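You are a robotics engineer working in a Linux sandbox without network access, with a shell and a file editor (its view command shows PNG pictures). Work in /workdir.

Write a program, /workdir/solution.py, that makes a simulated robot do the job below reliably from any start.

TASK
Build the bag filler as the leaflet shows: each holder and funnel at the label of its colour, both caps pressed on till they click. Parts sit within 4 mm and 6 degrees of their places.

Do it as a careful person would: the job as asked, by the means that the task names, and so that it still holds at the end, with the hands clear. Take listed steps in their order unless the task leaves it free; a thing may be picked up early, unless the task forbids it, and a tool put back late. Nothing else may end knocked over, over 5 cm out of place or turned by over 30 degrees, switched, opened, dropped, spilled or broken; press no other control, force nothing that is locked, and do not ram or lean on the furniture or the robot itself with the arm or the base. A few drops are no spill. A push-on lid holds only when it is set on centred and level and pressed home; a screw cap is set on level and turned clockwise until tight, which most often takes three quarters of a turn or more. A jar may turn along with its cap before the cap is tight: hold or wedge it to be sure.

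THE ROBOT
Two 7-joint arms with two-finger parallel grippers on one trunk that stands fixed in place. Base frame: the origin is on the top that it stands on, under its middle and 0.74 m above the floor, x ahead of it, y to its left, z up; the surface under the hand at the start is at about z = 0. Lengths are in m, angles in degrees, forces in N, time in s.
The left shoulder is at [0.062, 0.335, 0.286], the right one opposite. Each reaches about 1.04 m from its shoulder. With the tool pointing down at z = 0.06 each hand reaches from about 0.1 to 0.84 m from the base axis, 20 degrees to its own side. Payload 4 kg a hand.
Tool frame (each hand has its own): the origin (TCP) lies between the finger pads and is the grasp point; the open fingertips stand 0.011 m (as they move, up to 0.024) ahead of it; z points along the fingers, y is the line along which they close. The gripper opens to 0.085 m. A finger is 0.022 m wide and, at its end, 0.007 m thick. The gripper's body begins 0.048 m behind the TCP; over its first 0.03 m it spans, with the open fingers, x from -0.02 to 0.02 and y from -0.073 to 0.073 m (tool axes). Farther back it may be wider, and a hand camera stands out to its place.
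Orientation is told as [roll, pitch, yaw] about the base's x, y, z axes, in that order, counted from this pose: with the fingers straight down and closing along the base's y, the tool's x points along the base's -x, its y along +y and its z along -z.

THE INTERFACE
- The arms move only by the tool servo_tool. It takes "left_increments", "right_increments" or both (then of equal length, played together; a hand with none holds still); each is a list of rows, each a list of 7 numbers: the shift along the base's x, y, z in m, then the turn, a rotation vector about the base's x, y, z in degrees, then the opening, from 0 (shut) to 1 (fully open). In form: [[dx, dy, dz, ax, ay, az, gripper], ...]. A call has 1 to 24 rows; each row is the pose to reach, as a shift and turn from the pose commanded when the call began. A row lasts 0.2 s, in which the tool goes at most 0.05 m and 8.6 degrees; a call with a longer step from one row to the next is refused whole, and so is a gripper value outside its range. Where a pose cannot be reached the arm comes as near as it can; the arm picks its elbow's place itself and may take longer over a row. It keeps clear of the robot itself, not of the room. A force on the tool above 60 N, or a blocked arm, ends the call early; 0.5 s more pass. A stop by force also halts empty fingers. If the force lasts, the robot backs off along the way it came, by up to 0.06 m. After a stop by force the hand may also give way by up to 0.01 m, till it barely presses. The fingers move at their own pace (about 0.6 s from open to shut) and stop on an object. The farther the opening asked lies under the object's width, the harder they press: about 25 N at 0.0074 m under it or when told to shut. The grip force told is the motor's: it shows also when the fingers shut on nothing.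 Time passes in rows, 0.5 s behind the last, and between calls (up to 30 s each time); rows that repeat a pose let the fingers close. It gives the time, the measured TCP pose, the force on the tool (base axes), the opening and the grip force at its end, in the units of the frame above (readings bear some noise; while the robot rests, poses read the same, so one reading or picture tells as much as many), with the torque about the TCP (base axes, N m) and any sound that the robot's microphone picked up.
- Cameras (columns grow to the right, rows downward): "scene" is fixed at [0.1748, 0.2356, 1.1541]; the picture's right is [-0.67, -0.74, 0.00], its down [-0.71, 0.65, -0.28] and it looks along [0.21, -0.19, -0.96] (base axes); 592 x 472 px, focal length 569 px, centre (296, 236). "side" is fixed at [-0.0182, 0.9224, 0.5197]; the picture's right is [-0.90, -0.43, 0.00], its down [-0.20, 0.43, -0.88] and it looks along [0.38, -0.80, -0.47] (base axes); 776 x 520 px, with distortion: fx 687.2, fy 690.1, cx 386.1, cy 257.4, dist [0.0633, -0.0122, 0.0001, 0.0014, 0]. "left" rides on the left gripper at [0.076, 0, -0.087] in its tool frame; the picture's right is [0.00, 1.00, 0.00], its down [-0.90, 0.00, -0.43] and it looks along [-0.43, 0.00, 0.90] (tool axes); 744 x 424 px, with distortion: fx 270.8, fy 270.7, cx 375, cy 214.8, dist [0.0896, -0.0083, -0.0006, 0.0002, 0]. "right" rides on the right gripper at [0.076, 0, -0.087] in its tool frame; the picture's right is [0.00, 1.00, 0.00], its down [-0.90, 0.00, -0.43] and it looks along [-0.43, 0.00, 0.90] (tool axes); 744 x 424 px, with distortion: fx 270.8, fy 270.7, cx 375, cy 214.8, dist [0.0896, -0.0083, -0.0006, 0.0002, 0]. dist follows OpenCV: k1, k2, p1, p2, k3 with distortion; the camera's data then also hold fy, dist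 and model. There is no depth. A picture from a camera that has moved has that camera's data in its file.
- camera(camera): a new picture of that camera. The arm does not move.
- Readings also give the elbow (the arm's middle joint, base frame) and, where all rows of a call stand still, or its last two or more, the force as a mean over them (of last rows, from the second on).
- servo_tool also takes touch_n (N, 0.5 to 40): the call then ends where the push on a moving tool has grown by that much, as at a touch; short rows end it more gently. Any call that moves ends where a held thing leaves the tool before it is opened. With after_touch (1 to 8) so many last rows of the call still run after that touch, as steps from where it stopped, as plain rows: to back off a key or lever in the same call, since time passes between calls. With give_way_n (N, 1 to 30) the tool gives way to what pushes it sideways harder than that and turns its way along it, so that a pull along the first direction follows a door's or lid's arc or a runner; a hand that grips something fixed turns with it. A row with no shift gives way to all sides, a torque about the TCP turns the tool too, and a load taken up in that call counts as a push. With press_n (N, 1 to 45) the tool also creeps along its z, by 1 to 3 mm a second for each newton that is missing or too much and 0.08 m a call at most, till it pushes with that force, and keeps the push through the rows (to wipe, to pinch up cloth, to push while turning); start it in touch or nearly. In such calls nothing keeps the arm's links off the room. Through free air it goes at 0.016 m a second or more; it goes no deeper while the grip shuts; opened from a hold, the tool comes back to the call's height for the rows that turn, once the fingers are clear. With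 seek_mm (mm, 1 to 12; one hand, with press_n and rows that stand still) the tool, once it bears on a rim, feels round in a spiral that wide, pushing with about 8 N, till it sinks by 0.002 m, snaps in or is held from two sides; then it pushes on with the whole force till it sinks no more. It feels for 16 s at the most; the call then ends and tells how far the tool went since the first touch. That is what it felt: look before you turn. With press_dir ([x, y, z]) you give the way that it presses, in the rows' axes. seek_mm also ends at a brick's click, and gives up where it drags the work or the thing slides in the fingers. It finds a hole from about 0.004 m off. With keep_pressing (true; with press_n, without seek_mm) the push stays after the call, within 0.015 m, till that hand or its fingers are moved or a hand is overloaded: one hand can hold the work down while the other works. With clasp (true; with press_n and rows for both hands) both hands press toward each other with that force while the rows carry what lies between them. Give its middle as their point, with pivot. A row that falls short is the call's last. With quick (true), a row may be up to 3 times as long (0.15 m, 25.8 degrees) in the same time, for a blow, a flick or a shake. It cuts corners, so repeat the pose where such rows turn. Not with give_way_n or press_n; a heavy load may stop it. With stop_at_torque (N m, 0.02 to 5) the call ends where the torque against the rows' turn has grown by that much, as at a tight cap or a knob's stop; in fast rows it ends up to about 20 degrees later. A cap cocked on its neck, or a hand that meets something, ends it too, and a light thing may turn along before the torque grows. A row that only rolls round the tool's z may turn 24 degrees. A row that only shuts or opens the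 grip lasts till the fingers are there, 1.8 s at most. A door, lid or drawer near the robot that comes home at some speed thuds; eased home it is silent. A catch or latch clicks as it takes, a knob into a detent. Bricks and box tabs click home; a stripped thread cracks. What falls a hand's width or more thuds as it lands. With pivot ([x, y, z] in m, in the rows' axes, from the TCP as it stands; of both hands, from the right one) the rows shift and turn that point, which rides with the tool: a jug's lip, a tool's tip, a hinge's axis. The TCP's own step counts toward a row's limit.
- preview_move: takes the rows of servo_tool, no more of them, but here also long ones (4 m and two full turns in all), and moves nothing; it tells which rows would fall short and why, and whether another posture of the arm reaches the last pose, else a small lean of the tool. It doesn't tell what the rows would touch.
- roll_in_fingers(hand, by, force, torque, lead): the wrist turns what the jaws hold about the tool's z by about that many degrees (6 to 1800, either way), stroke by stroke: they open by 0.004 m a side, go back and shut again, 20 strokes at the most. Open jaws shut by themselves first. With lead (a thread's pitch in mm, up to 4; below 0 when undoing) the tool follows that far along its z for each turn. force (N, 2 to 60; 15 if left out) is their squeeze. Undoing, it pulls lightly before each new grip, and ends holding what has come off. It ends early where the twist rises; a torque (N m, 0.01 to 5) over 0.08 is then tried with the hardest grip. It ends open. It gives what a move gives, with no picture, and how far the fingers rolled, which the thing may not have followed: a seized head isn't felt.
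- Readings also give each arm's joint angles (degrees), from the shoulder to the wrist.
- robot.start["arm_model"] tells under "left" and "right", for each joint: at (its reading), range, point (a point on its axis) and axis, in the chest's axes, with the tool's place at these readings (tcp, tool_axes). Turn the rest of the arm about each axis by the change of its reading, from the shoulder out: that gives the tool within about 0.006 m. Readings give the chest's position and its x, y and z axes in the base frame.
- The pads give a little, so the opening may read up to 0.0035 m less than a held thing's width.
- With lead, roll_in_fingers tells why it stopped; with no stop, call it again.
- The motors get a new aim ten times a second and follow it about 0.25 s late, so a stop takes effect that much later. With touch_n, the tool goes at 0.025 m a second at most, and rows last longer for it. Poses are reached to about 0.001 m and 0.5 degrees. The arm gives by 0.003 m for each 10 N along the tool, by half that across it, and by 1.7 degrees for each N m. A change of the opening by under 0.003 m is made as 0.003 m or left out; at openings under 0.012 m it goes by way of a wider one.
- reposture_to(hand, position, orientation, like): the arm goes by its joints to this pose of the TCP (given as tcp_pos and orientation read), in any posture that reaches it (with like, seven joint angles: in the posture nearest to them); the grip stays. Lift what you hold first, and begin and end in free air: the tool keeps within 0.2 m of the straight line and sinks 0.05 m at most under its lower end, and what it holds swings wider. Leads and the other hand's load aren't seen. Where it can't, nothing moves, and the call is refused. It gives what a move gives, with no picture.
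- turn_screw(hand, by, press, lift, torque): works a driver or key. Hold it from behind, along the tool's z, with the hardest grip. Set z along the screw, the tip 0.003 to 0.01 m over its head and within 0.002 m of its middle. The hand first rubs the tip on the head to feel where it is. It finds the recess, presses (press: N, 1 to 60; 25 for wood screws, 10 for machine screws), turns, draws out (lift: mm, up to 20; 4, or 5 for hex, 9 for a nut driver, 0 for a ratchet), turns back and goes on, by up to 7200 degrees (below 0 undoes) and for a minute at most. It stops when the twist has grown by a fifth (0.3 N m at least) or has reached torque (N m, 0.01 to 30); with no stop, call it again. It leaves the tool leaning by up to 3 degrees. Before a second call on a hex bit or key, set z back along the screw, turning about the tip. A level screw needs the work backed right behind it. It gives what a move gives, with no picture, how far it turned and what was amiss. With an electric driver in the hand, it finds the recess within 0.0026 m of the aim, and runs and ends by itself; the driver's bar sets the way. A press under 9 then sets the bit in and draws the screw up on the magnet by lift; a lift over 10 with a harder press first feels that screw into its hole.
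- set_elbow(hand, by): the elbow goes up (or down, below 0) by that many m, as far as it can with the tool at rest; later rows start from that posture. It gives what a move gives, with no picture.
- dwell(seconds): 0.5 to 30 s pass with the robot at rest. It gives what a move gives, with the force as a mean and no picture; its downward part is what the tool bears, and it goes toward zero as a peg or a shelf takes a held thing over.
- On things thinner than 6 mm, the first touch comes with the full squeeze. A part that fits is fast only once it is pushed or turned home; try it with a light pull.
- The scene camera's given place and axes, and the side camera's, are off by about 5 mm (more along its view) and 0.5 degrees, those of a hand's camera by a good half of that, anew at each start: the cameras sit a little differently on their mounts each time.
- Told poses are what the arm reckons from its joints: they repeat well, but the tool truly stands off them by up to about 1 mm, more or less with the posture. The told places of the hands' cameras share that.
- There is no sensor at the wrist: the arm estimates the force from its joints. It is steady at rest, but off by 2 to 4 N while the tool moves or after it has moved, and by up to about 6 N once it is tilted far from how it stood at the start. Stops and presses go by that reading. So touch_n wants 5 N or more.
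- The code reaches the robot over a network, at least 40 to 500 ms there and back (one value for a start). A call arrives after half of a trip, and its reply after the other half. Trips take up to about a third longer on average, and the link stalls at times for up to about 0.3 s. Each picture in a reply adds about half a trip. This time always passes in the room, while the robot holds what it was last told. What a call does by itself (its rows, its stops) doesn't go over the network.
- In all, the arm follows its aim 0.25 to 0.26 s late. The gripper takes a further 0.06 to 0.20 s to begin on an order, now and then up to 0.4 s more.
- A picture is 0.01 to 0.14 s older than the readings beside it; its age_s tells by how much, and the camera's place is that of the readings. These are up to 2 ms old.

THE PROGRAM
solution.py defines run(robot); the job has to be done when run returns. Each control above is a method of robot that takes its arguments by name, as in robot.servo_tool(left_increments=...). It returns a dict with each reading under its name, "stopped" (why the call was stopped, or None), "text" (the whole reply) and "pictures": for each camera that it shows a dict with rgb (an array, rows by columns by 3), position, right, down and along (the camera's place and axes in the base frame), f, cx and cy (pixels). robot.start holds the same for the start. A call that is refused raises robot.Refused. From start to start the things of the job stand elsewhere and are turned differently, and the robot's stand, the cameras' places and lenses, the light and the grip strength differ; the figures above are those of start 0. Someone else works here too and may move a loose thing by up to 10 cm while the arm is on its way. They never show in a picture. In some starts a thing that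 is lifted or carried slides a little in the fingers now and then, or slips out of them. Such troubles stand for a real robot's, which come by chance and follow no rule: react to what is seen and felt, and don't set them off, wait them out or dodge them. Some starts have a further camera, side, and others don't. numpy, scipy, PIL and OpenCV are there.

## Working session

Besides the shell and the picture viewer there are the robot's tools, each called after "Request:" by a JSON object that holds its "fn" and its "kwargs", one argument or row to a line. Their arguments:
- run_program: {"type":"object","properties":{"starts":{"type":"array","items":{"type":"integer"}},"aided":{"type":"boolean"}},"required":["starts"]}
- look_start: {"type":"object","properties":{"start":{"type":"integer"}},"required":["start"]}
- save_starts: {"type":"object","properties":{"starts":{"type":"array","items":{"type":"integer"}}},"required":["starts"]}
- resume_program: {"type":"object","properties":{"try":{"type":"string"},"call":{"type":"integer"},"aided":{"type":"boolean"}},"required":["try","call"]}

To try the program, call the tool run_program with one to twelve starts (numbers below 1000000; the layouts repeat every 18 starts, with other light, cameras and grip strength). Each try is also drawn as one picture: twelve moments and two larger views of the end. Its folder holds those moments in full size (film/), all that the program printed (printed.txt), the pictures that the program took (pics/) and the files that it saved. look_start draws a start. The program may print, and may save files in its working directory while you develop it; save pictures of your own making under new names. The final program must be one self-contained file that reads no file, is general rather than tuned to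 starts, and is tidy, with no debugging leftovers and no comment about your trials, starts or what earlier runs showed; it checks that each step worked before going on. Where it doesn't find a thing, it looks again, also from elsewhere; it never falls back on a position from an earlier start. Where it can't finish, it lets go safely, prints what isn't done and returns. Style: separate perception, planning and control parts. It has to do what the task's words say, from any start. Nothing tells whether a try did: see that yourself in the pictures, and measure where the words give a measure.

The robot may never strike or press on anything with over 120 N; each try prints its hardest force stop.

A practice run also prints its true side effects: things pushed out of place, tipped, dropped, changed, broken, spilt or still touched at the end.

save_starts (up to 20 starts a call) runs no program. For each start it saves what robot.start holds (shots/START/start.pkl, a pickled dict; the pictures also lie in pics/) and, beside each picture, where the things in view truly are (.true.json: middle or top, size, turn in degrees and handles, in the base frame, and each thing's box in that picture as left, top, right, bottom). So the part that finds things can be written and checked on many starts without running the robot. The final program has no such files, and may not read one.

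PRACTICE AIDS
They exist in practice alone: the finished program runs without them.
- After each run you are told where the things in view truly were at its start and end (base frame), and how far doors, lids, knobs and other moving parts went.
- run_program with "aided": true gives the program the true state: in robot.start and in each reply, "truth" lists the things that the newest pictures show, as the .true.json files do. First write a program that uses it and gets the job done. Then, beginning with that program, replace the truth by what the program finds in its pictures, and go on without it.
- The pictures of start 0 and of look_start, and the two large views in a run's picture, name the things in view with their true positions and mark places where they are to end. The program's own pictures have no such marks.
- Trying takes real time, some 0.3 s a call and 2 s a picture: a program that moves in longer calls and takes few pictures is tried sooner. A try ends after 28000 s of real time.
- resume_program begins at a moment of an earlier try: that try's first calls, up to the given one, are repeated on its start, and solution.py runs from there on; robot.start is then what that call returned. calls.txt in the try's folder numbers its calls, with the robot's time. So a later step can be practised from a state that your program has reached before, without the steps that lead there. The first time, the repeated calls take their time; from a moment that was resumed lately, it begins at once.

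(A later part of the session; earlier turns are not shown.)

```bash
cd /workdir && cat src/20_view.py src/24_fit.py
```

```text
# ======================================================================================================
# Perception: pictures
# ======================================================================================================

DIRECTIONS = 8
MATERIALS = (*COLOURS, "brown", "black", "white")
PALM_SPHERES = [(0.006, y, -0.068, 0.013) for y in (-0.024, -0.012, 0, 0.012, 0.024)]


class View:
    """A picture of a hand's camera. The mount is that camera's error of place, shared by all its pictures."""

    def __init__(self, picture, mount, opening):
        self.rgb = np.asarray(picture["rgb"], np.uint8)
        axes = Rotation.from_matrix(np.column_stack([picture[name] for name in ("right", "down", "along")]))
        self.told, self.mount = frame(*axes.as_matrix().T, picture["position"]), mount
        self.focal = np.array([picture["f"], picture.get("fy", picture["f"])])
        self.centre = np.array([picture["cx"], picture["cy"]])
        self.lens = picture.get("dist", np.zeros(5))
        self.tool = self.told @ inverse(CAMERA_MOUNT)
        spheres = gripper_spheres(opening)
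        self.gripper = np.vstack([spheres[spheres[:, 2] > -0.088], PALM_SPHERES])

    @property
    def pose(self):
        return self.told @ self.mount

    @property
    def eye(self):
        return self.pose[:3, 3]

    @cached_property
    def colours(self):
        return self.rgb.astype(np.float32)

    def shades(self):
        """Logarithms of the colours over the colour of the table, so that light and cast count little."""
        pixels = self.colours[::4, ::4][self.open_pixels[::4, ::4] > 0] + 5
        tints = np.ptp(np.log(pixels), axis=1)
        pixels = pixels[(tints < np.quantile(tints, 0.3) + 0.05)]
        white = np.median(pixels[pixels.sum(1) >= np.median(pixels.sum(1))], axis=0)
        return np.log(self.colours / white + 0.04)

    @cached_property
    def layers(self):
        """Maps, from 0 to 255, of the edges in each direction and of each material."""
        shades = self.shades()
        edges = edge_maps(shades)
        maps = [*edges, *material_maps(shades, edges.max(0))]
        return (255 * np.array(maps) * self.open_pixels).astype(np.uint8)

    def project(self, points):
        """Pixel places (column, row) of points; far off the picture for those that the camera cannot face."""
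        x, y, depth = np.moveaxis(carry(inverse(self.pose), points), -1, 0)
        ahead = depth > 0.55 * np.hypot(x, y)
        depth = np.where(ahead, depth, 1.0)
        x, y = np.where(ahead, x / depth, -2.0), np.where(ahead, y / depth, -2.0)
        k1, k2, p1, p2, k3 = self.lens
        square = x * x + y * y
        radial = 1 + square * (k1 + square * (k2 + square * k3))
        return np.stack([x * radial + 2 * p1 * x * y + p2 * (square + 2 * x * x),
                         y * radial + p1 * (square + 2 * y * y) + 2 * p2 * x * y], -1) * self.focal + self.centre

    def framed(self, pixels, border=4):
        return ((pixels > border) & (pixels < np.array(self.rgb.shape[1::-1]) - 1 - border)).all(-1)

    def past_gripper(self, points, margin=0.002):
        """Which points the hand's own fingers leave in sight."""
        rays, middles = points.reshape(-1, 3) - self.eye, carry(self.tool, self.gripper[:, :3]) - self.eye
        lengths = np.linalg.norm(rays, axis=1, keepdims=True)
        along = rays / lengths @ middles.T
        depth = (self.gripper[:, 3] + margin) ** 2 - (middles ** 2).sum(1) + along ** 2
        hidden = (depth > 0) & (along - np.sqrt(np.maximum(depth, 0)) < lengths)
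        return ~hidden.any(1).reshape(points.shape[:-1])

    @cached_property
    def open_pixels(self):
        """A mask of the pixels that look past the gripper."""
        rows, columns = self.rgb.shape[:2]
        pixels = np.stack(np.meshgrid(np.arange(1.5, columns, 4), np.arange(1.5, rows, 4)), -1)
        rays = cv2.undistortPoints(((pixels - self.centre) / self.focal).reshape(-1, 1, 2), np.eye(3), self.lens)
        far = carry(self.pose, np.insert(rays[:, 0], 2, 1.0, axis=1)).reshape(*pixels.shape[:2], 3)
        mask = cv2.resize(self.past_gripper(far).astype(np.uint8), (columns, rows), interpolation=cv2.INTER_NEAREST)
        return cv2.erode(mask, np.ones((5, 5)), borderValue=0)

    def lookup(self, image, points):
        """The image's values where the points show, and whether they show at all."""
        pixels = self.project(points)
        return sample(image, pixels), sample(self.open_pixels, pixels) > 0

    def material_at(self, material, points):
        values, shown = self.lookup(self.layers[DIRECTIONS + MATERIALS.index(material)], points)
        return values / 255, shown


def ramp(values, zero, one):
    return np.clip((values - zero) / (one - zero), 0, 1)


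def material_maps(shades, edges):
    """How much each pixel looks like each of the materials."""
    red, green, blue = cv2.split(cv2.GaussianBlur(shades, (0, 0), 0.8))
    warm, sallow, light = red - green, green - blue, np.maximum(red, green)
    grey = ramp(np.hypot(warm, 0.6 * sallow), 0.15, 0.07)
    reds, yellows = ramp(warm - 0.5 * sallow, 0.25, 0.42), ramp(sallow - warm, 0.3, 0.55) * ramp(warm, 0, 0.12)
    browns = ramp(light, -0.45, -0.8) * ramp(warm, 0.18, 0.28) * (1 - reds) * (1 - yellows)
    whites = grey * ramp(light, -0.9, -0.55) * ramp(cv2.GaussianBlur(edges, (0, 0), 3), 0.03, 0.25)
    return reds, yellows, ramp(warm, -0.06, -0.2) * ramp(sallow, 0.05, 0.2), browns, grey * ramp(light, -0.6, -1), whites


def edge_maps(shades):
    """For each direction across an edge, how clearly such an edge runs at or next to each pixel."""
    smooth = cv2.GaussianBlur(np.logaddexp(shades, np.float32(-2)), (0, 0), 0.9)
    across, down = (cv2.Sobel(smooth, -1, dx, 1 - dx, scale=1 / 8) for dx in (1, 0))
    total, even, skew = (cv2.GaussianBlur(cv2.transform(product, np.ones((1, 3))), (0, 0), 0.9) for product in (
        across ** 2 + down ** 2, across ** 2 - down ** 2, 2 * across * down))
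    strength = np.sqrt(np.hypot(even, skew))
    ridge = np.maximum(strength - cv2.GaussianBlur(strength, (0, 0), 2.5), 0) ** 2
    clear = ridge / (ridge + 0.012 ** 2)
    angles = 2 * np.pi * np.arange(DIRECTIONS, dtype=np.float32) / DIRECTIONS
    aligned = [np.maximum(even * np.cos(angle) + skew * np.sin(angle), 0) / (total + 1e-9) for angle in angles]
    return np.array([cv2.GaussianBlur(cv2.dilate(clear * share ** 2, np.ones((3, 3))), (0, 0), 1) for share in aligned])


def direction_of(normals):
    """Which of the edge maps holds edges with these normals (column, row)."""
    return np.round(np.arctan2(normals[..., 1], normals[..., 0]) / np.pi * DIRECTIONS).astype(int) % DIRECTIONS


def sample(image, pixels):
    """The image's values at pixel places of any shape; zero outside."""
    flat = pixels.reshape(-1, 2).astype(np.float32)
    padded = np.resize(flat, (len(flat) // 512 + 1, 512, 2))
    values = cv2.remap(image, padded, None, cv2.INTER_LINEAR).reshape(-1, *image.shape[2:])
    return values[:len(flat)].reshape(pixels.shape[:-1] + image.shape[2:])


def ground_grid(xs, ys, z=0.0):
    return np.stack(np.broadcast_arrays(xs[:, None], ys[None], z), -1)


def find_wall(views, outward, span):
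    """How far out the table meets a wall: a long straight step from light to dark. None if none shows."""
    offsets, along = np.arange(*span, 0.003), np.arange(-0.9, 0.9, 0.01)
    points = offsets[:, None, None] * outward + along[:, None] * np.cross(Z, outward)
    support = np.zeros((len(offsets) - 9, len(along)), bool)
    for view in views:
        shades, shown = view.lookup(view.shades(), points)
        runs = np.lib.stride_tricks.sliding_window_view(np.where(shown, shades.mean(-1), np.nan), 10, axis=0)
        step = runs[..., :4].min(-1) - runs[..., 6:].max(-1)
        support |= (step > 0.1) & (np.ptp(runs[..., :4], axis=-1) < step) & (np.ptp(shades[:-9], axis=-1) < 0.3)
    lengths = ndimage.uniform_filter1d(support.sum(1) * 0.01, 3)
    return offsets[np.argmax(lengths)] + 0.0135 if lengths.max() > 0.1 else None

# ======================================================================================================
# Perception: fitting shapes to the edges in pictures
# ======================================================================================================

PIXEL_SLIPS = np.array([slip for slip in itertools.product(np.arange(-1.5, 2, 0.5), repeat=2) if np.hypot(*slip) < 1.6])


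@dataclass(eq=False)
class Thing:
    kind: Kind
    pose: np.ndarray
    colour: str = ""

    @property
    def shape(self):
        return self.kind.shape

    @property
    def middle(self):
        return carry(self.pose, self.shape.middle)

    def at(self, pose):
        return Thing(self.kind, pose, self.colour)

    def hides(self, eye, points):
        inward = inverse(self.pose)
        return self.shape.hides(carry(inward, eye), carry(inward, points))


class Sighting:
    """The edges of one thing that one picture should show."""

    def __init__(self, view, thing, others=(), gap=3.0):
        self.view, self.thing = view, thing
        shape = thing.shape
        chosen, rim = shape.edges_from(carry(inverse(thing.pose), view.eye))
        self.points, self.tangents, self.rim = shape.points[chosen], shape.tangents[chosen], rim
        pixels, normals = self.in_picture()
        cells = np.column_stack([pixels // gap, np.abs(normals[:, 0]) > 0.7, rim]) @ [4, 4096, 2, 1]
        keep = np.unique(cells, return_index=True)[1]
        keep = keep[view.framed(pixels[keep])]
        places = carry(thing.pose, self.points[keep])
        shown = view.past_gripper(places)
        for blocker in (thing, *others):
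            shown[shown] = ~blocker.hides(view.eye, places[shown])
        self._keep(keep[shown])

    def _keep(self, which):
        self.points, self.tangents, self.rim = self.points[which], self.tangents[which], self.rim[which]

    def __len__(self):
        return len(self.points)

    def in_picture(self):
        """Where the edge points show, and the directions across the edges there."""
        pixels, ahead = self.view.project(carry(self.thing.pose, [self.points, self.points + 0.0002 * self.tangents]))
        return pixels, unit(ahead - pixels)[:, ::-1] * [1, -1]

    def crossings(self, reach):
        """Along a line across each edge: where the picture has edges (pixels), their clearness and their contrast."""
        pixels, normals = self.in_picture()
        offsets = np.arange(-reach - 2, reach + 2.1, 0.5)
        lines = pixels[:, None] + offsets[:, None] * normals[:, None]
        beside = normals[:, None, ::-1] * [1, -1]
        colours = sample(self.view.colours, np.stack([lines - 1.2 * beside, lines, lines + 1.2 * beside])).mean(0)
        slopes = np.linalg.norm(colours[:, 3:] - colours[:, :-3], axis=2)
        before, here, after = slopes[:, :-2], slopes[:, 1:-1], slopes[:, 2:]
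        offsets = offsets[1:-4] + 0.75 + 0.25 * (after - before) / np.maximum(2 * here - before - after, 1e-6)
        contrast = np.where((here > before) & (here >= after), here / (colours.mean(2)[:, 2:-3] + 30), 0)
        return np.clip(offsets, -reach - 1, reach + 1), contrast ** 2 / (contrast ** 2 + 0.07 ** 2), contrast

    def match(self, reach):
        """How far across each edge the picture's own edge lies, in pixels, and how clear it is, from 0 to 1."""
        offsets, clearness, contrast = self.crossings(reach)
        best = np.arange(len(self)), (clearness * contrast ** 0.3 / (1 + 2 * (offsets / reach) ** 2)).argmax(1)
        return offsets[best], clearness[best]

    def equations(self, reach):
        """Misses in pixels, their weights, and how a shift of each edge point in the room would change them."""
        misses, clearness = self.match(reach)
        places, normals = carry(self.thing.pose, self.points), self.in_picture()[1]
        moved = self.view.project(places + 0.0001 * np.vstack([np.zeros(3), np.eye(3)])[:, None])
        slopes = ((moved[1:] - moved[0]) * normals).sum(2).T / 0.0001
        weights = clearness * np.where(self.rim, 1, 0.4) / (1 + (misses / (0.3 * reach)) ** 2) ** 2
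        return misses, weights, slopes, places

    def agreement(self):
        """For each edge point, how well the picture bears it out, from 0 to 1. As a whole it may be a little off."""
        offsets, clearness, _ = self.crossings(2.5)
        best = np.arange(len(self))[:, None], np.argsort(-clearness, axis=1)[:, :2]
        misses = offsets[best] - (PIXEL_SLIPS @ self.in_picture()[1].T)[..., None]
        fits = (clearness[best] * np.exp(-0.5 * (misses / 0.65) ** 2)).max(2)
        return fits[np.argmax(fits.sum(1))]


def stiffness(spreads, axes=np.eye(3)):
    """How firmly a pose is believed, from its spreads along (m) and about (degrees) the axes."""
    both = np.kron(np.eye(2), axes)
    return both @ np.diag(np.r_[spreads[:3], np.radians(spreads[3:])] ** -2.0) @ both.T


LOOSE = stiffness((0.02, 0.02, 0.004, 8, 8, 20))
FLAT = stiffness((0.02, 0.02, 0.0003, 0.1, 0.1, 20))
ROUGHLY_FLAT = stiffness((0.02, 0.02, 0.004, 0.5, 0.5, 3))
MOUNT_BELIEF = stiffness((0.003, 0.003, 0.005, 0.3, 0.3, 0.3))
VIEW_BELIEF = stiffness((0.0004, 0.0004, 0.0004, 0.05, 0.05, 0.05))
WIDE = (9, 7, 5, 4, 3, 2, 2)


def moments(slopes, places, pivot):
    """From the effects of shifting points, the effects of shifting them all and of turning them about a pivot."""
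    return np.hstack([slopes, np.cross(places - pivot, slopes)])


def fit(thing, views, belief=LOOSE, others=(), reaches=(6, 4, 3, 2, 2), expected=None):
    """Moves the thing till its edges lie on those in the views; belief ties it to the expected pose."""
    expected = thing.pose if expected is None else expected
    for reach in reaches:
        offset = step_between(nudged(expected, np.zeros(6)), thing.pose)
        offset[:3] = thing.middle - carry(expected, thing.shape.middle)
        matrix, vector = belief.copy(), -belief @ offset
        for sighting in sightings(thing, views, others):
            misses, weights, slopes, places = sighting.equations(reach)
            rows = moments(slopes, places, thing.middle)
            weighted = rows.T * weights * min(1, 60 / len(sighting)) ** 0.5
            matrix, vector = matrix + weighted @ rows, vector + weighted @ misses
        centring = shift(*thing.shape.middle)
        thing.pose = nudged(thing.pose @ centring, np.linalg.solve(matrix, vector)) @ inverse(centring)
    return thing


def sightings(thing, views, others=()):
    others = [other for other in others if other is not thing and other.kind not in BOARDS]
    return [sighting for sighting in (Sighting(view, thing, others) for view in views) if len(sighting) >= 8]
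```

```bash
cd /workdir && cat src/28_find.py src/30_room.py
```

```text
# ======================================================================================================
# Perception: finding things
# ======================================================================================================

TABLE_XS, TABLE_YS = np.arange(-0.06, 0.74, 0.004), np.arange(-0.72, 0.96, 0.004)
SIGHT = 0.5
LIKELY, SURE = 0.42, 0.6


def nearest_views(views, point, count, size=0.03):
    """The views that show the place best: near ones, the newest first among equals, from differing sides."""
    probes = point + size * np.array([X, -X, Y, -Y, 0 * Z])
    rays = np.array([view.eye - point for view in views])
    merits = np.array([view.lookup(view.open_pixels, probes)[1].mean() for view in views]) ** 2
    distances = np.linalg.norm(rays, axis=1)
    merits *= (distances < SIGHT + size) / np.maximum(distances, 0.15) ** 2 * np.linspace(0.95, 1, len(views))
    chosen = []
    while len(chosen) < count and merits.max() > 1:
        best = np.argmax(merits)
        chosen.append(views[best])
        merits *= 1 - np.exp((unit(rays) @ unit(rays[best]) - 1) / 0.03) * 0.8
        merits[best] = 0
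    return chosen


def peaks(scores, spacing, least):
    """Indices of the local maxima, the highest first."""
    tops = np.argwhere((scores == ndimage.maximum_filter(scores, spacing)) & (scores > least))
    return [tuple(index) for index in tops[np.argsort(-scores[tuple(tops.T)])]]


def edge_evidence(thing, views, others=()):
    """How much of the thing's edges the views bear out, and how much they should show."""
    earned = possible = 0.0
    for sighting in sightings(thing, views, others):
        weights = np.where(sighting.rim, 1, 0.4) * min(1, 200 / len(sighting)) ** 0.5
        earned, possible = earned + weights @ sighting.agreement(), possible + weights.sum()
    return earned, possible


def material_share(thing, views, others=()):
    """How much of the thing shows its material, from 0 to 1."""
    core, shares = carry(thing.pose, thing.shape.core), []
    for view in views:
        values, shown = view.material_at(thing.colour, core)
        for other in others:
            shown &= other is thing or other.kind in BOARDS or ~other.hides(view.eye, core)
        shares += list(values[shown])
    return np.sum(shares) / (len(shares) + 1)


def support(thing, views, others=()):
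    """How well the views bear the thing out, from 0 to 1, by its edges and its material."""
    earned, possible = edge_evidence(thing, views, others)
    return earned / (possible + 3) * (ramp(material_share(thing, views, others), 0, 0.3) if thing.colour else 1)


def likeliest(things, views, others=()):
    """Of several poses for one thing, the one that explains the most edges and misses the fewest."""
    return max(things, key=lambda thing: np.dot(edge_evidence(thing, views, others), (1, -0.35)))


def flat_guesses(kind, height, views):
    """Poses at which the outline of a flat thing's top, at that height, lies on edges; the best first."""
    ground = ground_grid(TABLE_XS, TABLE_YS, height)
    evidence, counts = np.zeros((DIRECTIONS, *ground.shape[:2]), np.float32), np.full(ground.shape[:2], 0.3, np.float32)
    for view in views:
        pixels = view.project(ground)
        shown = (sample(view.open_pixels, pixels) > 0) & (np.linalg.norm(ground - view.eye, axis=2) < SIGHT)
        along_x, along_y = (slope[shown] for slope in np.gradient(pixels, axis=(0, 1)))
        for index, angle in enumerate(np.pi * np.arange(DIRECTIONS) / DIRECTIONS):
            normals = (np.cos(angle) * along_y - np.sin(angle) * along_x)[:, ::-1] * [1, -1]
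            evidence[index][shown] += layer_values(view, direction_of(normals), pixels[shown])
        counts += shown
    border = int(np.linalg.norm(kind.shape.high[:2]) / 0.004) + 2
    evidence = np.pad((evidence / counts).astype(np.uint16), ((0, 0), (border, border), (border, border)))
    top = kind.shape.bodies[0].rings[-1, 0]
    rim = np.flatnonzero((np.abs(kind.shape.points[:, 2] - top) < 1e-4) & (kind.shape.printed | kind.shape.creased))
    rim, yaws = rim[::len(rim) // 120 + 1], np.arange(0, kind.period, 1.5)
    scores = np.zeros((len(yaws), *counts.shape), np.uint16)
    for score, yaw in zip(scores, yaws):
        cells = np.round(carry(turn(Z, yaw), kind.shape.points[rim]) / 0.004).astype(int) + border
        for (row, column, _), index in zip(cells, direction_of(carry(turn(Z, yaw + 90), kind.shape.tangents[rim]))):
            score += evidence[index, row:row + len(TABLE_XS), column:column + len(TABLE_YS)]
    best = scores.max(0)
    return [shift(TABLE_XS[row], TABLE_YS[column], height - top) @ turn(Z, yaws[scores[:, row, column].argmax()])
            for row, column in peaks(best, 9, 0.6 * best.max())[:3]]


def layer_values(view, layers, pixels):
    """For each pixel place, the value in its own layer of the view."""
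    rows, columns = view.rgb.shape[:2]
    stacked = np.stack([pixels[..., 0], np.clip(pixels[..., 1], 0, rows - 1) + layers * rows], -1)
    return sample(view.layers.reshape(-1, columns), stacked)


def unexplained_pixels(view, known):
    """A mask of the pixels that show neither the gripper nor a known thing that stands up from the table."""
    mask = view.open_pixels.copy()
    for thing in known:
        pixels = view.project(carry(thing.pose, thing.shape.points[::3]))
        pixels = pixels[view.framed(pixels, -150)]
        if thing.kind not in (*BOARDS, BASE, DECK) and len(pixels) > 2:
            cv2.fillConvexPoly(mask, cv2.convexHull(pixels.astype(np.int32)), 0)
    return cv2.erode(mask, np.ones((3, 3)))


def material_places(kind, material, views, known, room):
    """Places where the views agree on the material and no known thing accounts for it; the best first."""
    found, masks = [], [unexplained_pixels(view, known) for view in views]
    for height in kind.seen_at:
        ground = ground_grid(TABLE_XS, TABLE_YS, height)
        sums, counts = np.zeros(ground.shape[:2]), np.full(ground.shape[:2], 0.5)
        for view, mask in zip(views, masks):
            pixels = view.project(ground)
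            shown = (sample(mask, pixels) > 0) & (np.linalg.norm(ground - view.eye, axis=2) < SIGHT)
            sums += sample(view.layers[DIRECTIONS + MATERIALS.index(material)], pixels) / 255 * shown
            counts += shown
        shares = ramp(sums / counts, 0.2, 1) * room.has_table_at(ground)
        spread = np.clip(kind.shape.high[0] / 0.007, 1.5, 3)
        scores = ndimage.gaussian_filter(shares, spread) - 0.8 * ndimage.gaussian_filter(shares, 4 * spread)
        found += [(scores[index], ground[index]) for index in peaks(scores, 7, 0.04)]
    places = []
    for _, place in sorted(found, key=itemgetter(0), reverse=True):
        if all(np.linalg.norm((place - other)[:2]) > 0.018 for other in places):
            places.append(place)
    return places


def accounts_for(thing, place):
    local = carry(inverse(thing.pose), place)
    return thing.kind not in BOARDS and (np.abs(local - thing.shape.middle) < np.ptp(thing.shape.corners, axis=0) / 2 + 0.004).all()


def scan(thing, views, shifts):
    """The best of the shifts for a thing whose turn is about right, and its score."""
    scores, weight = np.zeros(len(shifts)), 0.3
    core = carry(thing.pose, thing.shape.core[::2])
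    for view in views:
        sighting = Sighting(view, thing, gap=5.0)
        if len(sighting) < 5:
            continue
        pixels, normals = sighting.in_picture()
        places, layers = carry(thing.pose, sighting.points), direction_of(normals)
        weights = np.where(sighting.rim, 1, 0.4)
        weights /= weights.sum()
        if thing.colour:
            places = np.vstack([places, core])
            layers = np.r_[layers, [DIRECTIONS + MATERIALS.index(thing.colour)] * len(core)]
            weights = np.r_[weights, [0.4 / len(core)] * len(core)]
        moved = view.project(places + 0.001 * np.vstack([np.zeros(3), np.eye(3)])[:, None]).astype(np.float32)
        pixels = moved[0] + np.tensordot(shifts.astype(np.float32) * 1000, moved[1:] - moved[0], 1)
        scores, weight = scores + layer_values(view, layers, pixels) @ weights / 255, weight + 1
    return scores.max() / weight, shift(*shifts[scores.argmax()]) @ thing.pose


def square_of_shifts(first, second, reach, step):
    steps = np.arange(-reach, reach + step / 2, step)
    return (steps[:, None, None] * first + steps[:, None] * second).reshape(-1, 3)


def floor_heights(place, known):
    """The heights at which something near the place may stand: the table's, a board's, or either."""
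    beyond = min([np.max(np.abs(carry(inverse(board.pose), place)[:2]) - board.shape.high[:2])
                  for board in known if board.kind in BOARDS], default=0.0)
    return [height for height, possible in ((0.0, beyond > -0.02), (BOARD_TOP, beyond < 0.03)) if possible]


def resting_guesses(kind, place, heights):
    """The poses in which a thing of the kind may rest with its middle over the place."""
    for tip in kind.tips:
        standing = abs(tip[2, 2]) > 0.9
        for yaw in np.arange(0, kind.period or 1, 12) if standing else np.arange(0, 360, 15):
            for height in heights:
                yield shift(place[0], place[1], height) @ turn(Z, yaw) @ kind.shape.resting(tip)


def leaned(thing, views):
    """The thing, tipped step by step for as long as it then fits the views better."""
    shifts = np.array(list(itertools.product((-0.002, 0, 0.002), repeat=3)))
    centring, (score, pose) = shift(*thing.shape.middle), scan(thing, views, shifts)
    for degrees in (9, 9, 5):
        turns = np.radians(degrees) * np.vstack([np.eye(3), -np.eye(3)])
        poses = [nudged(pose @ centring, np.r_[0, 0, 0, about]) @ inverse(centring) for about in turns]
        score, pose = max([(score, pose)] + [scan(thing.at(pose), views, shifts) for pose in poses], key=itemgetter(0))
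    return thing.at(pose)


def pose_near(kind, colour, place, views, known, reach=0.024):
    """The thing of that kind that fits the views best near the place, and how well they bear it out."""
    views = nearest_views(views, place, 6)
    shifts = square_of_shifts(X, Y, reach, 0.003)
    rough = sorted((scan(Thing(kind, pose, colour), views[:4], shifts)
                    for pose in resting_guesses(kind, place, floor_heights(place, known))), key=itemgetter(0))
    things = []
    for score, pose in rough[::-1]:
        if len(things) < 6 and score > max(0.75 * rough[-1][0], 0.3) and all(
                angle_between(pose[:3, 2], thing.pose[:3, 2]) > 25 for thing in things):
            things.append(Thing(kind, pose, colour))
    if not things:
        return 0.0, None
    if kind.may_lean:
        things += [leaned(thing, views[:4]) for thing in things if thing.pose[2, 2] > -0.5]
    best = likeliest([fit(thing, views, others=known) for thing in things], views, known)
    return support(best, views, known), best


def find_loose(kind, colour, count, views, known, room):
    """Up to that many things of a kind that are not among the known ones."""
    found, tried = [], 0
    for place in material_places(kind, colour, views, known, room):
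        sure = [thing for score, thing in found if score > SURE]
        if len(sure) == count or tried == 4 * count + 3:
            break
        if not any(accounts_for(thing, place) for thing in known + sure):
            score, thing = pose_near(kind, colour, place, views, known + sure)
            tried += 1
            if score > LIKELY and not any(accounts_for(other, thing.middle) for other in known + sure):
                found.append((score, thing))
    things = []
    for _, thing in sorted(found, key=itemgetter(0), reverse=True):
        if not any(accounts_for(other, thing.middle) for other in things):
            things.append(thing)
    return things[:count]


def find_leaflet(views, room):
    """The leaflet, which leans against the back wall."""
    leaning = turn(Z, -90) @ LEAFLET.shape.resting(LEAFLET.tips[0])
    shifts, things = square_of_shifts(X, Y, 0.015, 0.003), []
    for y in np.arange(-0.2, 0.45, 0.025):
        thing = Thing(LEAFLET, shift(room.back - 0.1, y) @ leaning)
        things.append(thing.at(scan(thing, views, shifts)[1]))
    return fit(likeliest(things, views), views, FLAT)


def label_colours(base, views):
    """The colours of the base's labels, in the order of its stations, and how clearly they show, from 0 to 1."""
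    patch = square_of_shifts(3 * X, Y, 0.008, 0.002)
    points = carry(base.pose, [label.middle + label.rings[0, 0] * Z + patch for label in LABELS])
    shares = {}
    for colour in COLOURS:
        values, shown = np.array([view.material_at(colour, points) for view in views]).swapaxes(0, 1)
        shares[colour] = (values * shown).sum((0, 2)) / (shown.sum((0, 2)) + 1)
    return max(((np.mean([shares[colour][station] for station, colour in enumerate(order)]), order)
                for order in itertools.permutations(COLOURS)), key=itemgetter(0))


def find_base(views):
    """The base, told from other outlines by its labels; None if it doesn't show."""
    guesses = [Thing(BASE, pose @ turn(Z, yaw)) for pose in flat_guesses(BASE, 0.026, views) for yaw in (0, 180)]
    clearness = [label_colours(guess, views)[0] for guess in guesses]
    return fit(guesses[np.argmax(clearness)], views, FLAT, reaches=WIDE) if max(clearness) > 0.3 else None


def find_deck(views, known):
    """The deck, on its risers or wherever else it lies flat; None if it doesn't show."""
    found = []
    for height in (0.026, 0.018, 0.01, 0.036):
        for pose in flat_guesses(DECK, height, views):
            deck = fit(Thing(DECK, pose), views, others=known, reaches=WIDE)
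            found.append((support(deck, nearest_views(views, deck.middle, 6, 0.1), known), deck))
            if found[-1][0] > SURE:
                return deck
    score, deck = max(found, key=itemgetter(0))
    return deck if score > LIKELY else None


def calibrate(base, views, mounts, reaches=(0.015, 0.003)):
    """Moves the base and the cameras' mounts till all views, each a little off by itself, agree on the base."""
    spans = {id(block): slice(6 * index, 6 * index + 6) for index, block in enumerate([base, *mounts, *views])}
    belief = block_diag(FLAT, *[MOUNT_BELIEF] * len(mounts), *[VIEW_BELIEF] * len(views))
    for reach in reaches:
        level = shift(*base.pose[:2, 3]) @ turn(Z, heading(base.pose[:, 0]))
        offsets = [step_between(level, base.pose)] + [step_between(np.eye(4), mount) for mount in mounts]
        matrix, vector = belief.copy(), -belief @ np.r_[np.concatenate(offsets), np.zeros(6 * len(views))]
        for view in views:
            if len(Sighting(view, base)) < 150:
                continue
            seen = fit(base.at(scan(base, [view], square_of_shifts(X, Y, reach, 0.0015))[1]), [view], ROUGHLY_FLAT)
            if support(seen, [view]) < 0.5:
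                continue
            sighting = Sighting(view, seen)
            misses, weights, slopes, places = sighting.equations(2)
            misses += (slopes * (places - carry(base.pose, sighting.points))).sum(1)
            rows = np.zeros((len(misses), len(vector)))
            rows[:, spans[id(base)]] = moments(slopes, places, base.pose[:3, 3])
            rows[:, spans[id(view)]] = rows[:, spans[id(view.mount)]] = \
                -moments(slopes, places, view.eye) @ np.kron(np.eye(2), view.told[:3, :3])
            matrix, vector = matrix + (rows.T * weights) @ rows, vector + (rows.T * weights) @ misses
        steps = np.linalg.solve(matrix, vector)
        base.pose = nudged(base.pose, steps[spans[id(base)]])
        for mount in mounts:
            mount[:] = nudged(mount, steps[spans[id(mount)]])


@dataclass
class Room:
    """The table between its back wall and its side wall, the shelf over it and the robot's own post."""
    back: float
    side: float

    @cached_property
    def post(self):
        return [box((-0.11, 0.075), (-0.055, 0.055), (0, 0.135)),
                Solid(shift(-0.085, 0, 0.44) @ turn(Y, -12.4), (0.03, 0.03, 0.33), 0.03)]

    @property
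    def solids(self):
        far = (-1, 1.5)
        return [box(far, far, (-0.1, 0)), box((self.back - 0.372, 1), far, (0.657, 0.69)),
                box((self.back - 0.008, 1), far, (0, 1)), box(far, (-1, self.side + 0.008), (0, 1)), *self.post]

    def has_table_at(self, points):
        x, y = points[..., 0], points[..., 1]
        free = (x > 0.0) & (x < self.back - 0.012) & (y > self.side + 0.012) & (y < self.side + 1.49)
        return free & (np.hypot(x - 0.06, np.abs(y) - 0.33) > 0.05) & ((x > 0.08) | (np.abs(y) > 0.06))
```

```bash
cd /workdir && cat src/40_kin.py src/60_hand.py
```

```text
# ======================================================================================================
# Planning: the arm's kinematics and its room
# ======================================================================================================

HANDS = ("left", "right")
TOOL_DOWN = np.diag([-1.0, 1.0, -1.0, 1.0])
CAMERA_MOUNT = frame(Y, unit(np.array([-0.903, 0, -0.429])), unit(np.array([-0.429, 0, 0.903])), (0.076, 0, -0.087))
FULL_OPENING = 0.085
UPPER_ARM, FOREARM, WRIST_TO_TCP = 0.4208, 0.3143, 0.3095
JOINT_LOW = np.array([-172, -123, -172, 10, -172, 5, -172])
JOINT_HIGH = np.array([172, 123, 172, 144, 172, 115, 172])
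JOINT_RESERVE = np.array([6, 4, 6, 1.5, 6, 4, 6])
SWIVELS = (-75, -55, -40, -25, 0, 25, 40, 55, 75)


def fingertip_lead(opening):
    """How far the fingertips stand ahead of the TCP: the fingers swing on links as they close."""
    return np.sqrt(0.0575 ** 2 - (opening / 2 - 0.0057) ** 2) - 0.0328


def finger_spheres(opening):
    """The pads of both fingers as rows of x, y, z and radius in the tool frame."""
    tip, inner = fingertip_lead(opening), opening / 2
    return np.array([(x, side * (inner + radius), tip - back, radius)
                     for side in (-1, 1)
                     for back, radius in ((0.003, 0.0037), (0.011, 0.0045), (0.02, 0.0055), (0.031, 0.007))
                     for x in (radius - 0.0115, 0, 0.0115 - radius)])


def hand_spheres(opening):
    """The gripper behind its pads, with the wrist and the cameras."""
    tip, inner = fingertip_lead(opening), opening / 2
    knuckle = 0.063 - 0.012 * (1 - opening / FULL_OPENING)
    links = [(inner + 0.009, tip - 0.045, 0.012), (inner + 0.022, tip - 0.052, 0.011),
             ((inner + 0.022 + knuckle) / 2, tip - 0.073, 0.012), (knuckle, tip - 0.094, 0.013),
             (inner / 2 + 0.011, tip / 2 - 0.063, 0.013), (0.035, -0.085, 0.018)]
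    rows = [(x, side * y, z, radius) for y, z, radius in links for side in (-1, 1) for x in (-0.007, 0.007)]
    rows += [(0, 0, -0.087, 0.024), (0, 0, -0.11, 0.043), (0, 0, -0.145, 0.048), (0, 0, -0.185, 0.048),
             (0, 0, -0.225, 0.046), (0, 0, -0.265, 0.046),
             (0.082, 0, -0.098, 0.023), (0.052, 0, -0.112, 0.015), (-0.038, 0, -0.103, 0.022),
             (0.057, -0.027, -0.158, 0.026), (0.057, 0, -0.158, 0.026), (0.057, 0.027, -0.158, 0.026)]
    return np.array(rows)


def gripper_spheres(opening):
    return np.vstack([finger_spheres(opening), hand_spheres(opening)])


def spheres_at(poses, spheres):
    """The spheres' middles for each of the poses."""
    return spheres[:, :3] @ poses[:, :3, :3].transpose(0, 2, 1) + poses[:, None, :3, 3]


def sphere_gaps(solids, poses, spheres):
    """For each pose, the least gap between the spheres and the solids."""
    return (distance_to(solids, spheres_at(np.asarray(poses), spheres)) - spheres[:, 3]).min(1)


class Kinematics:
    """One arm. Postures are rows of seven joint angles, as the robot reads them."""

    LINK_RADII = np.array([0.052, 0.052, 0.052, 0.055, 0.055, 0.05, 0.046, 0.045, 0.045, 0.045])

    def __init__(self, hand):
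        side = 1 if hand == "left" else -1
        self.shoulder = np.array([0.06, 0.33 * side, 0.2859])
        self.signs = np.array([-side, 1, side, 1, side, 1, side])
        self.offsets = [self.shoulder, 0 * X, 0.0118 * side * Y, UPPER_ARM * Z, -0.0128 * side * Y,
                        FOREARM * Z, -0.0003 * side * Y]
        self.column = cylinder(0.05, (0, 0.33), *self.shoulder[:2])

    def chain(self, postures):
        """Tool poses, and a point on and the direction of each joint's axis."""
        angles = np.radians(np.atleast_2d(postures) * self.signs)
        count = len(angles)
        axes, place = np.tile(np.eye(3), (count, 1, 1)), np.zeros((count, 3))
        points, directions = np.zeros((2, count, 7, 3))
        for joint, offset in enumerate(self.offsets):
            about, first, second = (1, 2, 0) if joint % 2 else (2, 0, 1)
            place = place + axes @ offset
            points[:, joint], directions[:, joint] = place, axes[:, :, about] * self.signs[joint]
            cos, sin = np.cos(angles[:, joint, None]), np.sin(angles[:, joint, None])
            a, b = axes[:, :, first].copy(), axes[:, :, second].copy()
            axes[:, :, first], axes[:, :, second] = cos * a + sin * b, cos * b - sin * a
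        tools = np.tile(np.eye(4), (count, 1, 1))
        tools[:, :3, :3] = axes * [-1, -1, 1]
        tools[:, :3, 3] = place + WRIST_TO_TCP * axes[:, :, 2]
        return tools, points, directions

    def tool(self, posture):
        return self.chain(posture)[0][0]

    def links(self, postures):
        """Tool poses, and the middles of the spheres that cover the arm from the shoulder to the wrist."""
        tools, points, directions = self.chain(postures)
        shoulder, elbow, wrist = points[:, 1], points[:, 3], points[:, 5]
        spheres = [shoulder + share * (elbow - shoulder) for share in (0.25, 0.5, 0.75)]
        spheres += [elbow + side * directions[:, 3] for side in (-0.022, 0.022)]
        spheres += [elbow + share * (wrist - elbow) for share in (0.25, 0.5, 0.75)]
        spheres += [wrist + side * directions[:, 5] for side in (-0.015, 0.015)]
        return tools, np.stack(spheres, 1)

    def follow(self, postures, goal, steps=6):
        """Where the arm ends when it takes the tool straight to the goal with the least joint motion."""
        postures = np.array(np.atleast_2d(postures), float)
        for left in list(range(steps, 0, -1)) + [1, 1, 1]:
            tools, points, directions = self.chain(postures)
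            miss = np.hstack([goal[..., :3, 3] - tools[:, :3, 3], Rotation.from_matrix(
                goal[..., :3, :3] @ tools[:, :3, :3].transpose(0, 2, 1)).as_rotvec()])
            jacobian = np.concatenate([np.cross(directions, tools[:, None, :3, 3] - points), directions], 2)
            weights = np.linalg.solve(jacobian.transpose(0, 2, 1) @ jacobian + 1e-5 * np.eye(6), miss[..., None])
            postures += np.degrees(np.clip(jacobian @ weights / left, -0.5, 0.5))[..., 0]
        return postures, (np.linalg.norm(miss, axis=1) < 0.001) & in_range(postures)

    def track(self, posture, poses):
        """The postures in which the arm takes the tool through closely spaced poses, as far as it gets."""
        postures = []
        for pose in poses:
            posture, good = self.follow(posture, pose, steps=1)
            if not good[0]:
                break
            postures.append(posture[0])
        return np.reshape(postures, (-1, 7))

    def postures(self, goal, swivels=SWIVELS):
        """Postures within the joints' ranges that put the tool at the goal, for some swivels of the elbow."""
        to_wrist = goal[:3, 3] - WRIST_TO_TCP * goal[:3, 2] - self.shoulder
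        span = np.linalg.norm(to_wrist)
        if not 0.23 < span < 0.735:
            return np.zeros((0, 7))
        bend = np.arccos((span ** 2 - UPPER_ARM ** 2 - FOREARM ** 2) / (2 * UPPER_ARM * FOREARM))
        along = (span ** 2 + UPPER_ARM ** 2 - FOREARM ** 2) / (2 * span)
        aside = unit(np.cross(Z, to_wrist))
        above = np.cross(to_wrist / span, aside)
        guesses = []
        for swivel in np.radians(swivels):
            elbow = along * to_wrist / span + np.sqrt(UPPER_ARM ** 2 - along ** 2) * (
                np.cos(swivel) * above + np.sin(swivel) * aside)
            upper, fore = unit(elbow), unit(to_wrist - elbow)
            hinge = unit(np.cross(upper, fore))
            shoulder = np.column_stack([np.cross(hinge, upper), hinge, upper])
            wrist = np.array([np.cross(hinge, fore), hinge, fore]) @ goal[:3, :3] * [-1, -1, 1]
            guesses += [np.r_[self._ball_angles(shoulder, flip), bend, self._ball_angles(wrist, 1)] for flip in (1, -1)]
        postures, good = self.follow(np.degrees(guesses) * self.signs, goal, steps=1)
        return postures[good & in_range(postures, JOINT_RESERVE)]

    def aimed(self, postures, directions):
        """The postures with their wrists bent so that the tool points along the directions."""
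        straight = self.chain(postures * [1, 1, 1, 1, 0, 0, 0])[0][:, :3, :3] * [-1, -1, 1]
        x, y, z = np.einsum("nij,ni->jn", straight, unit(directions))
        wrists = np.degrees(np.column_stack([np.arctan2(y, x), np.arccos(np.clip(z, -1, 1))])) * self.signs[4:6]
        return np.hstack([postures[:, :4], wrists, postures[:, 6:]])

    @staticmethod
    def _ball_angles(axes, flip):
        return (np.arctan2(flip * axes[1, 2], flip * axes[0, 2]), flip * np.arccos(np.clip(axes[2, 2], -1, 1)),
                np.arctan2(flip * axes[2, 1], -flip * axes[2, 0]))

    def solids(self, posture):
        """The whole arm as an obstacle."""
        tools, middles = self.links(posture)
        hand = gripper_spheres(FULL_OPENING)
        hand = hand[(hand[:, 3] > 0.02) | (hand[:, 0] == 0)]
        balls = list(zip(middles[0], self.LINK_RADII + 0.015)) + list(zip(carry(tools[0], hand[:, :3]), hand[:, 3] + 0.02))
        return [self.column] + [Solid(shift(*middle), (radius,) * 3, radius) for middle, radius in balls]


class Space:
    """What one arm, with the spheres that ride on its tool, has to keep clear of."""

    LINK_GAP, LEAST_LINK_GAP = 0.022, 0.006

    def __init__(self, arm, solids, riders, gap=0.018):
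        self.arm, self.solids, self.riders, self.gap = arm, solids, riders, gap

    def link_gaps(self, postures):
        return (distance_to(self.solids, self.arm.links(postures)[1]) - self.arm.LINK_RADII).min(1)

    def gaps(self, postures):
        """For each posture, the least gap of the links and the least gap of what rides on the tool."""
        tools, middles = self.arm.links(postures)
        points = np.hstack([middles, spheres_at(tools, self.riders)])
        outside = distance_to(self.solids, points) - np.r_[self.arm.LINK_RADII, self.riders[:, 3]]
        links, riders = np.split(outside, [middles.shape[1]], axis=1)
        points = points[:, middles.shape[1]:]
        own = distance_to([self.arm.column], points)
        for sphere in range(3):
            own = np.minimum(own, np.linalg.norm(points - middles[:, sphere, None], axis=2) - 0.06)
        return links.min(1), np.minimum(riders, own - self.riders[:, 3]).min(1)

    def clear_along(self, postures):
        """Whether a run of postures is free. Near an end that is tight it may be as tight as that end."""
        gone = np.r_[0, np.cumsum(np.abs(np.diff(postures, axis=0)).max(1))]
        for gaps, wanted in zip(self.gaps(postures), (self.LINK_GAP, self.gap)):
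            allowed = np.minimum(gaps[0] + 0.0003 * gone, gaps[-1] + 0.0003 * (gone[-1] - gone)) - 0.002
            if (gaps < np.minimum(wanted, allowed)).any():
                return False
        return True

    def passable(self, start, end):
        return all(self.clear_along(joint_line(start, end, spacing)) for spacing in (10.0, 2.0))

    def lead_on(self, postures, onward, gap):
        """Which of the postures let the tool go on through the onward poses, the links clear by gap."""
        good = self.link_gaps(postures) > gap
        for pose in onward:
            postures, reached = self.arm.follow(postures, pose)
            good &= reached & (self.link_gaps(postures) > gap)
        return good

    def postures(self, goal, onward=()):
        postures = self.arm.postures(goal)
        return postures[self.lead_on(postures, onward, self.LINK_GAP)] if len(postures) else postures

    def route(self, start, goal, onward=(), seed=0):
        """Closely spaced postures from start to a goal pose or a goal posture; None if none are found."""
        if np.ndim(goal) == 1:
            ends = np.array([goal], float)
        else:
            line = pose_line(self.arm.tool(start), goal, 0.015, 3.0)
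            run = self.arm.track(start, line)
            if len(run) == len(line) and self.lead_on(run[-1:], onward, self.LINK_GAP * 0.7)[0] \
                    and self.clear_along(np.vstack([start, run])):
                return run
            ends = self.postures(goal, onward)
        if not len(ends):
            return None
        corners = self._search(start, ends, np.random.default_rng(seed))
        return corners and np.vstack([joint_line(a, b, 3.0)[1:] for a, b in itertools.pairwise(corners)])

    def _search(self, start, ends, chance):
        """The corners of a short free path through a net of postures, whose strands are checked as needed."""
        nearest = ends[np.argmin(joint_travel(ends, start))]
        if self.passable(start, nearest):
            return [start, nearest]
        nodes = np.vstack([start, ends, self._samples(start, ends, chance)])
        lengths = joint_travel(nodes[:, None], nodes[None]) + 5
        near = lengths <= np.quantile(lengths, 0.12, axis=1)
        net, checked = np.where(near | near.T, lengths, 0), set()
        for _ in range(400):
            totals, before = dijkstra(csr_matrix(net), indices=0, return_predecessors=True)
            path = [1 + np.argmin(totals[1:1 + len(ends)])]
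            if np.isinf(totals[path[0]]):
                return None
            while path[-1]:
                path.append(before[path[-1]])
            blocked = [(a, b) for a, b in itertools.pairwise(path)
                       if (a, b) not in checked and not self.passable(nodes[a], nodes[b])]
            if not blocked:
                return self._shortened(list(nodes[path[::-1]]))
            checked.update(itertools.pairwise(path))
            for a, b in blocked:
                net[a, b] = net[b, a] = 0
        return None

    def _samples(self, start, ends, chance, count=3000):
        """Free postures scattered between start and ends, the tool pointing much as it does there."""
        ends = ends[chance.choice(len(ends), count, p=softmax(-joint_travel(ends, start) / 80))]
        shares, spreads = chance.uniform(size=(count, 1)), chance.uniform(4, 45, (count, 1))
        postures = start + shares * (ends - start) + spreads * chance.normal(size=(count, 7)) * [1, 1, 1, 0.6, 0, 0, 0.3]
        aims = (1 - shares) * self.arm.tool(start)[:3, 2] + shares * self.arm.chain(ends)[0][:, :3, 2]
        postures = self.arm.aimed(postures, aims + 0.15 * chance.normal(size=(count, 3)))
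        postures = postures[in_range(postures, 2 * JOINT_RESERVE)]
        postures = postures[self.link_gaps(postures) > self.LINK_GAP + 0.005]
        return postures[self._free(postures)][:350]

    def _free(self, postures):
        links, riders = self.gaps(postures)
        return (links > self.LINK_GAP) & (riders > self.gap)

    def _shortened(self, corners):
        for _ in range(3):
            index = 1
            while index < len(corners) - 1:
                before, here, after = corners[index - 1:index + 2]
                if self.passable(before, after):
                    del corners[index]
                    continue
                nearer = (before + 3 * here + after) / 5
                if self._free(nearer)[0] and self.passable(before, nearer) and self.passable(nearer, after):
                    corners[index] = nearer
                index += 1
        return corners

    def safe_drift(self, posture, route):
        """How many of the route's tool poses the arm can run through while it picks its elbow itself."""
        run = self.arm.track(posture, self.arm.chain(route)[0])
        if not len(run):
            return 0
        planned = route[:len(run)]
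        floor = np.minimum(self.link_gaps(planned) - 0.004, 2 * self.LEAST_LINK_GAP)
        good = (self.link_gaps(run) > floor) & (np.abs(run - planned).max(1) < 32)
        return len(run) if good.all() else int(np.argmin(good))


def in_range(postures, reserve=0):
    return ((postures > JOINT_LOW + reserve) & (postures < JOINT_HIGH - reserve)).all(-1)


def joint_travel(a, b):
    return np.linalg.norm((a - b) * [1, 1, 1, 1, 0.7, 0.7, 0.5], axis=-1)


def joint_line(start, end, spacing):
    return np.linspace(start, end, int(np.abs(end - start).max() / spacing) + 2)


def pose_line(start, end, metres, degrees):
    """Poses after start, up to end, in equal steps no longer than given."""
    step = step_between(start, end)
    count = int(max(np.linalg.norm(step[:3]) / metres, np.degrees(np.linalg.norm(step[3:])) / degrees)) + 1
    return [nudged(start, step * (index + 1) / count) for index in range(count)]


# ======================================================================================================
# Control: one hand
# ======================================================================================================

class Setback(Exception):
    """A step did not work out; the job looks again and goes on from what it then sees."""


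class Link:
    """The robot, and its newest readings."""

    def __init__(self, robot):
        self.robot, self.readings = robot, robot.start

    def call(self, control, **arguments):
        self.readings = getattr(self.robot, control)(**arguments)
        return self.readings


class Hand:
    ROW_METRES, ROW_DEGREES, MOST_ROWS = 0.036, 6.5, 23

    def __init__(self, link, name):
        self.link, self.name, self.arm = link, name, Kinematics(name)
        self.asked_opening = FULL_OPENING
        self.lost_load = False

    def read(self, what):
        return self.link.readings[f"{self.name}_{what}"]

    @property
    def pose(self):
        pose = shift(*self.read("tcp_pos"))
        pose[:3, :3] = Rotation.from_euler("xyz", self.read("orientation"), degrees=True).as_matrix()
        return pose @ TOOL_DOWN

    @property
    def posture(self):
        return np.array(self.read("joint angles"))

    @property
    def opening(self):
        return self.read("grip_width")

    def is_at(self, goal, metres=0.004, degrees=2.0):
        miss = step_between(self.pose, goal)
        return np.linalg.norm(miss[:3]) < metres and np.degrees(np.linalg.norm(miss[3:])) < degrees

    def _note(self, reply):
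        stopped = reply["stopped"] or ""
        self.lost_load |= "left the tool" in stopped
        return stopped

    def servo(self, steps, **options):
        """Plays rows given as steps from the commanded pose; gives the reason of a stop, or ''."""
        grip = float(np.clip(self.asked_opening / FULL_OPENING, 0, 1))
        rows = [[*map(float, step[:3]), *map(float, np.degrees(step[3:])), grip] for step in steps]
        return self._note(self.link.call("servo_tool", **{f"{self.name}_increments": rows}, **options))

    def glide(self, poses, **options):
        """Takes the tool through the poses, one row each."""
        for first in range(0, len(poses), self.MOST_ROWS):
            start, piece = self.pose, list(poses[first:first + self.MOST_ROWS])
            stopped = self.servo([step_between(start, pose) for pose in piece + piece[-1:]], **options)
            if stopped:
                return stopped
        return ""

    def move(self, goal, row=0.02, **options):
        """Takes the tool straight to the goal."""
        return self.glide(pose_line(self.pose, goal, row, 4.0), **options)

    def settle_at(self, goal):
        """Takes the tool to a near goal, as exactly as the arm can."""
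        for _ in range(3):
            if self.is_at(goal, 0.0004, 0.25):
                break
            if self.move(goal):
                raise Setback(f"the {self.name} hand was stopped on its way")

    def set_opening(self, opening):
        self.asked_opening = opening
        self.servo([np.zeros(6)] * 2)

    def reposture(self, posture):
        goal = self.arm.tool(posture)
        angles = Rotation.from_matrix((goal @ TOOL_DOWN)[:3, :3]).as_euler("xyz", degrees=True)
        try:
            return self._note(self.link.call("reposture_to", hand=self.name, position=goal[:3, 3].tolist(),
                                             orientation=angles.tolist(), like=posture.tolist()))
        except self.link.robot.Refused as refusal:
            return str(refusal)

    def _rows_along(self, route):
        """The tool poses of a route, thinned out to what the arm covers in one row each."""
        rows, last = [], self.pose
        poses = [pose for a, b in itertools.pairwise([last, *self.arm.chain(route)[0]])
                 for pose in pose_line(a, b, self.ROW_METRES / 2, self.ROW_DEGREES / 2)]
        for pose, following in zip(poses, poses[1:] + [None]):
            step = None if following is None else step_between(last, following)
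            if step is None or np.linalg.norm(step[:3]) > self.ROW_METRES \
                    or np.degrees(np.linalg.norm(step[3:])) > self.ROW_DEGREES:
                rows.append(pose)
                last = pose
        return rows

    def _run(self, space, route, arrived):
        """Runs a route, putting the elbow back on it where it has drifted. False where the arm was stopped."""
        done = 0
        while done < len(route):
            count = space.safe_drift(self.posture, route[done:])
            if count:
                done += count
                if self.glide(self._rows_along(route[done - count:done])):
                    return False
            else:
                ahead = range(min(done + 10, len(route)), done, -1)
                done = next((end for end in ahead if space.passable(self.posture, route[end - 1])), done + 1)
            drifted = np.abs(self.posture - route[done - 1]).max() > 6 and not (done == len(route) and arrived())
            if (drifted or not count) and self.reposture(route[done - 1]):
                return False
        return True

    def travel(self, space, goal, onward=()):
        """Goes to a pose (or a posture) through free air, ending so that the onward poses can be reached."""
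        def arrived():
            if np.ndim(goal) == 1:
                return np.abs(self.arm.links(self.posture)[1] - self.arm.links(goal)[1]).max() < 0.04
            return self.is_at(goal) and space.lead_on(self.posture, onward, space.LEAST_LINK_GAP)[0]

        for attempt in range(4):
            if arrived():
                return True
            route = space.route(self.posture, goal, onward, seed=attempt)
            if route is None:
                return False
            self._run(space, route, arrived)
            if self.lost_load:
                raise Setback(f"what the {self.name} hand carried has slipped out")
        return arrived()
```

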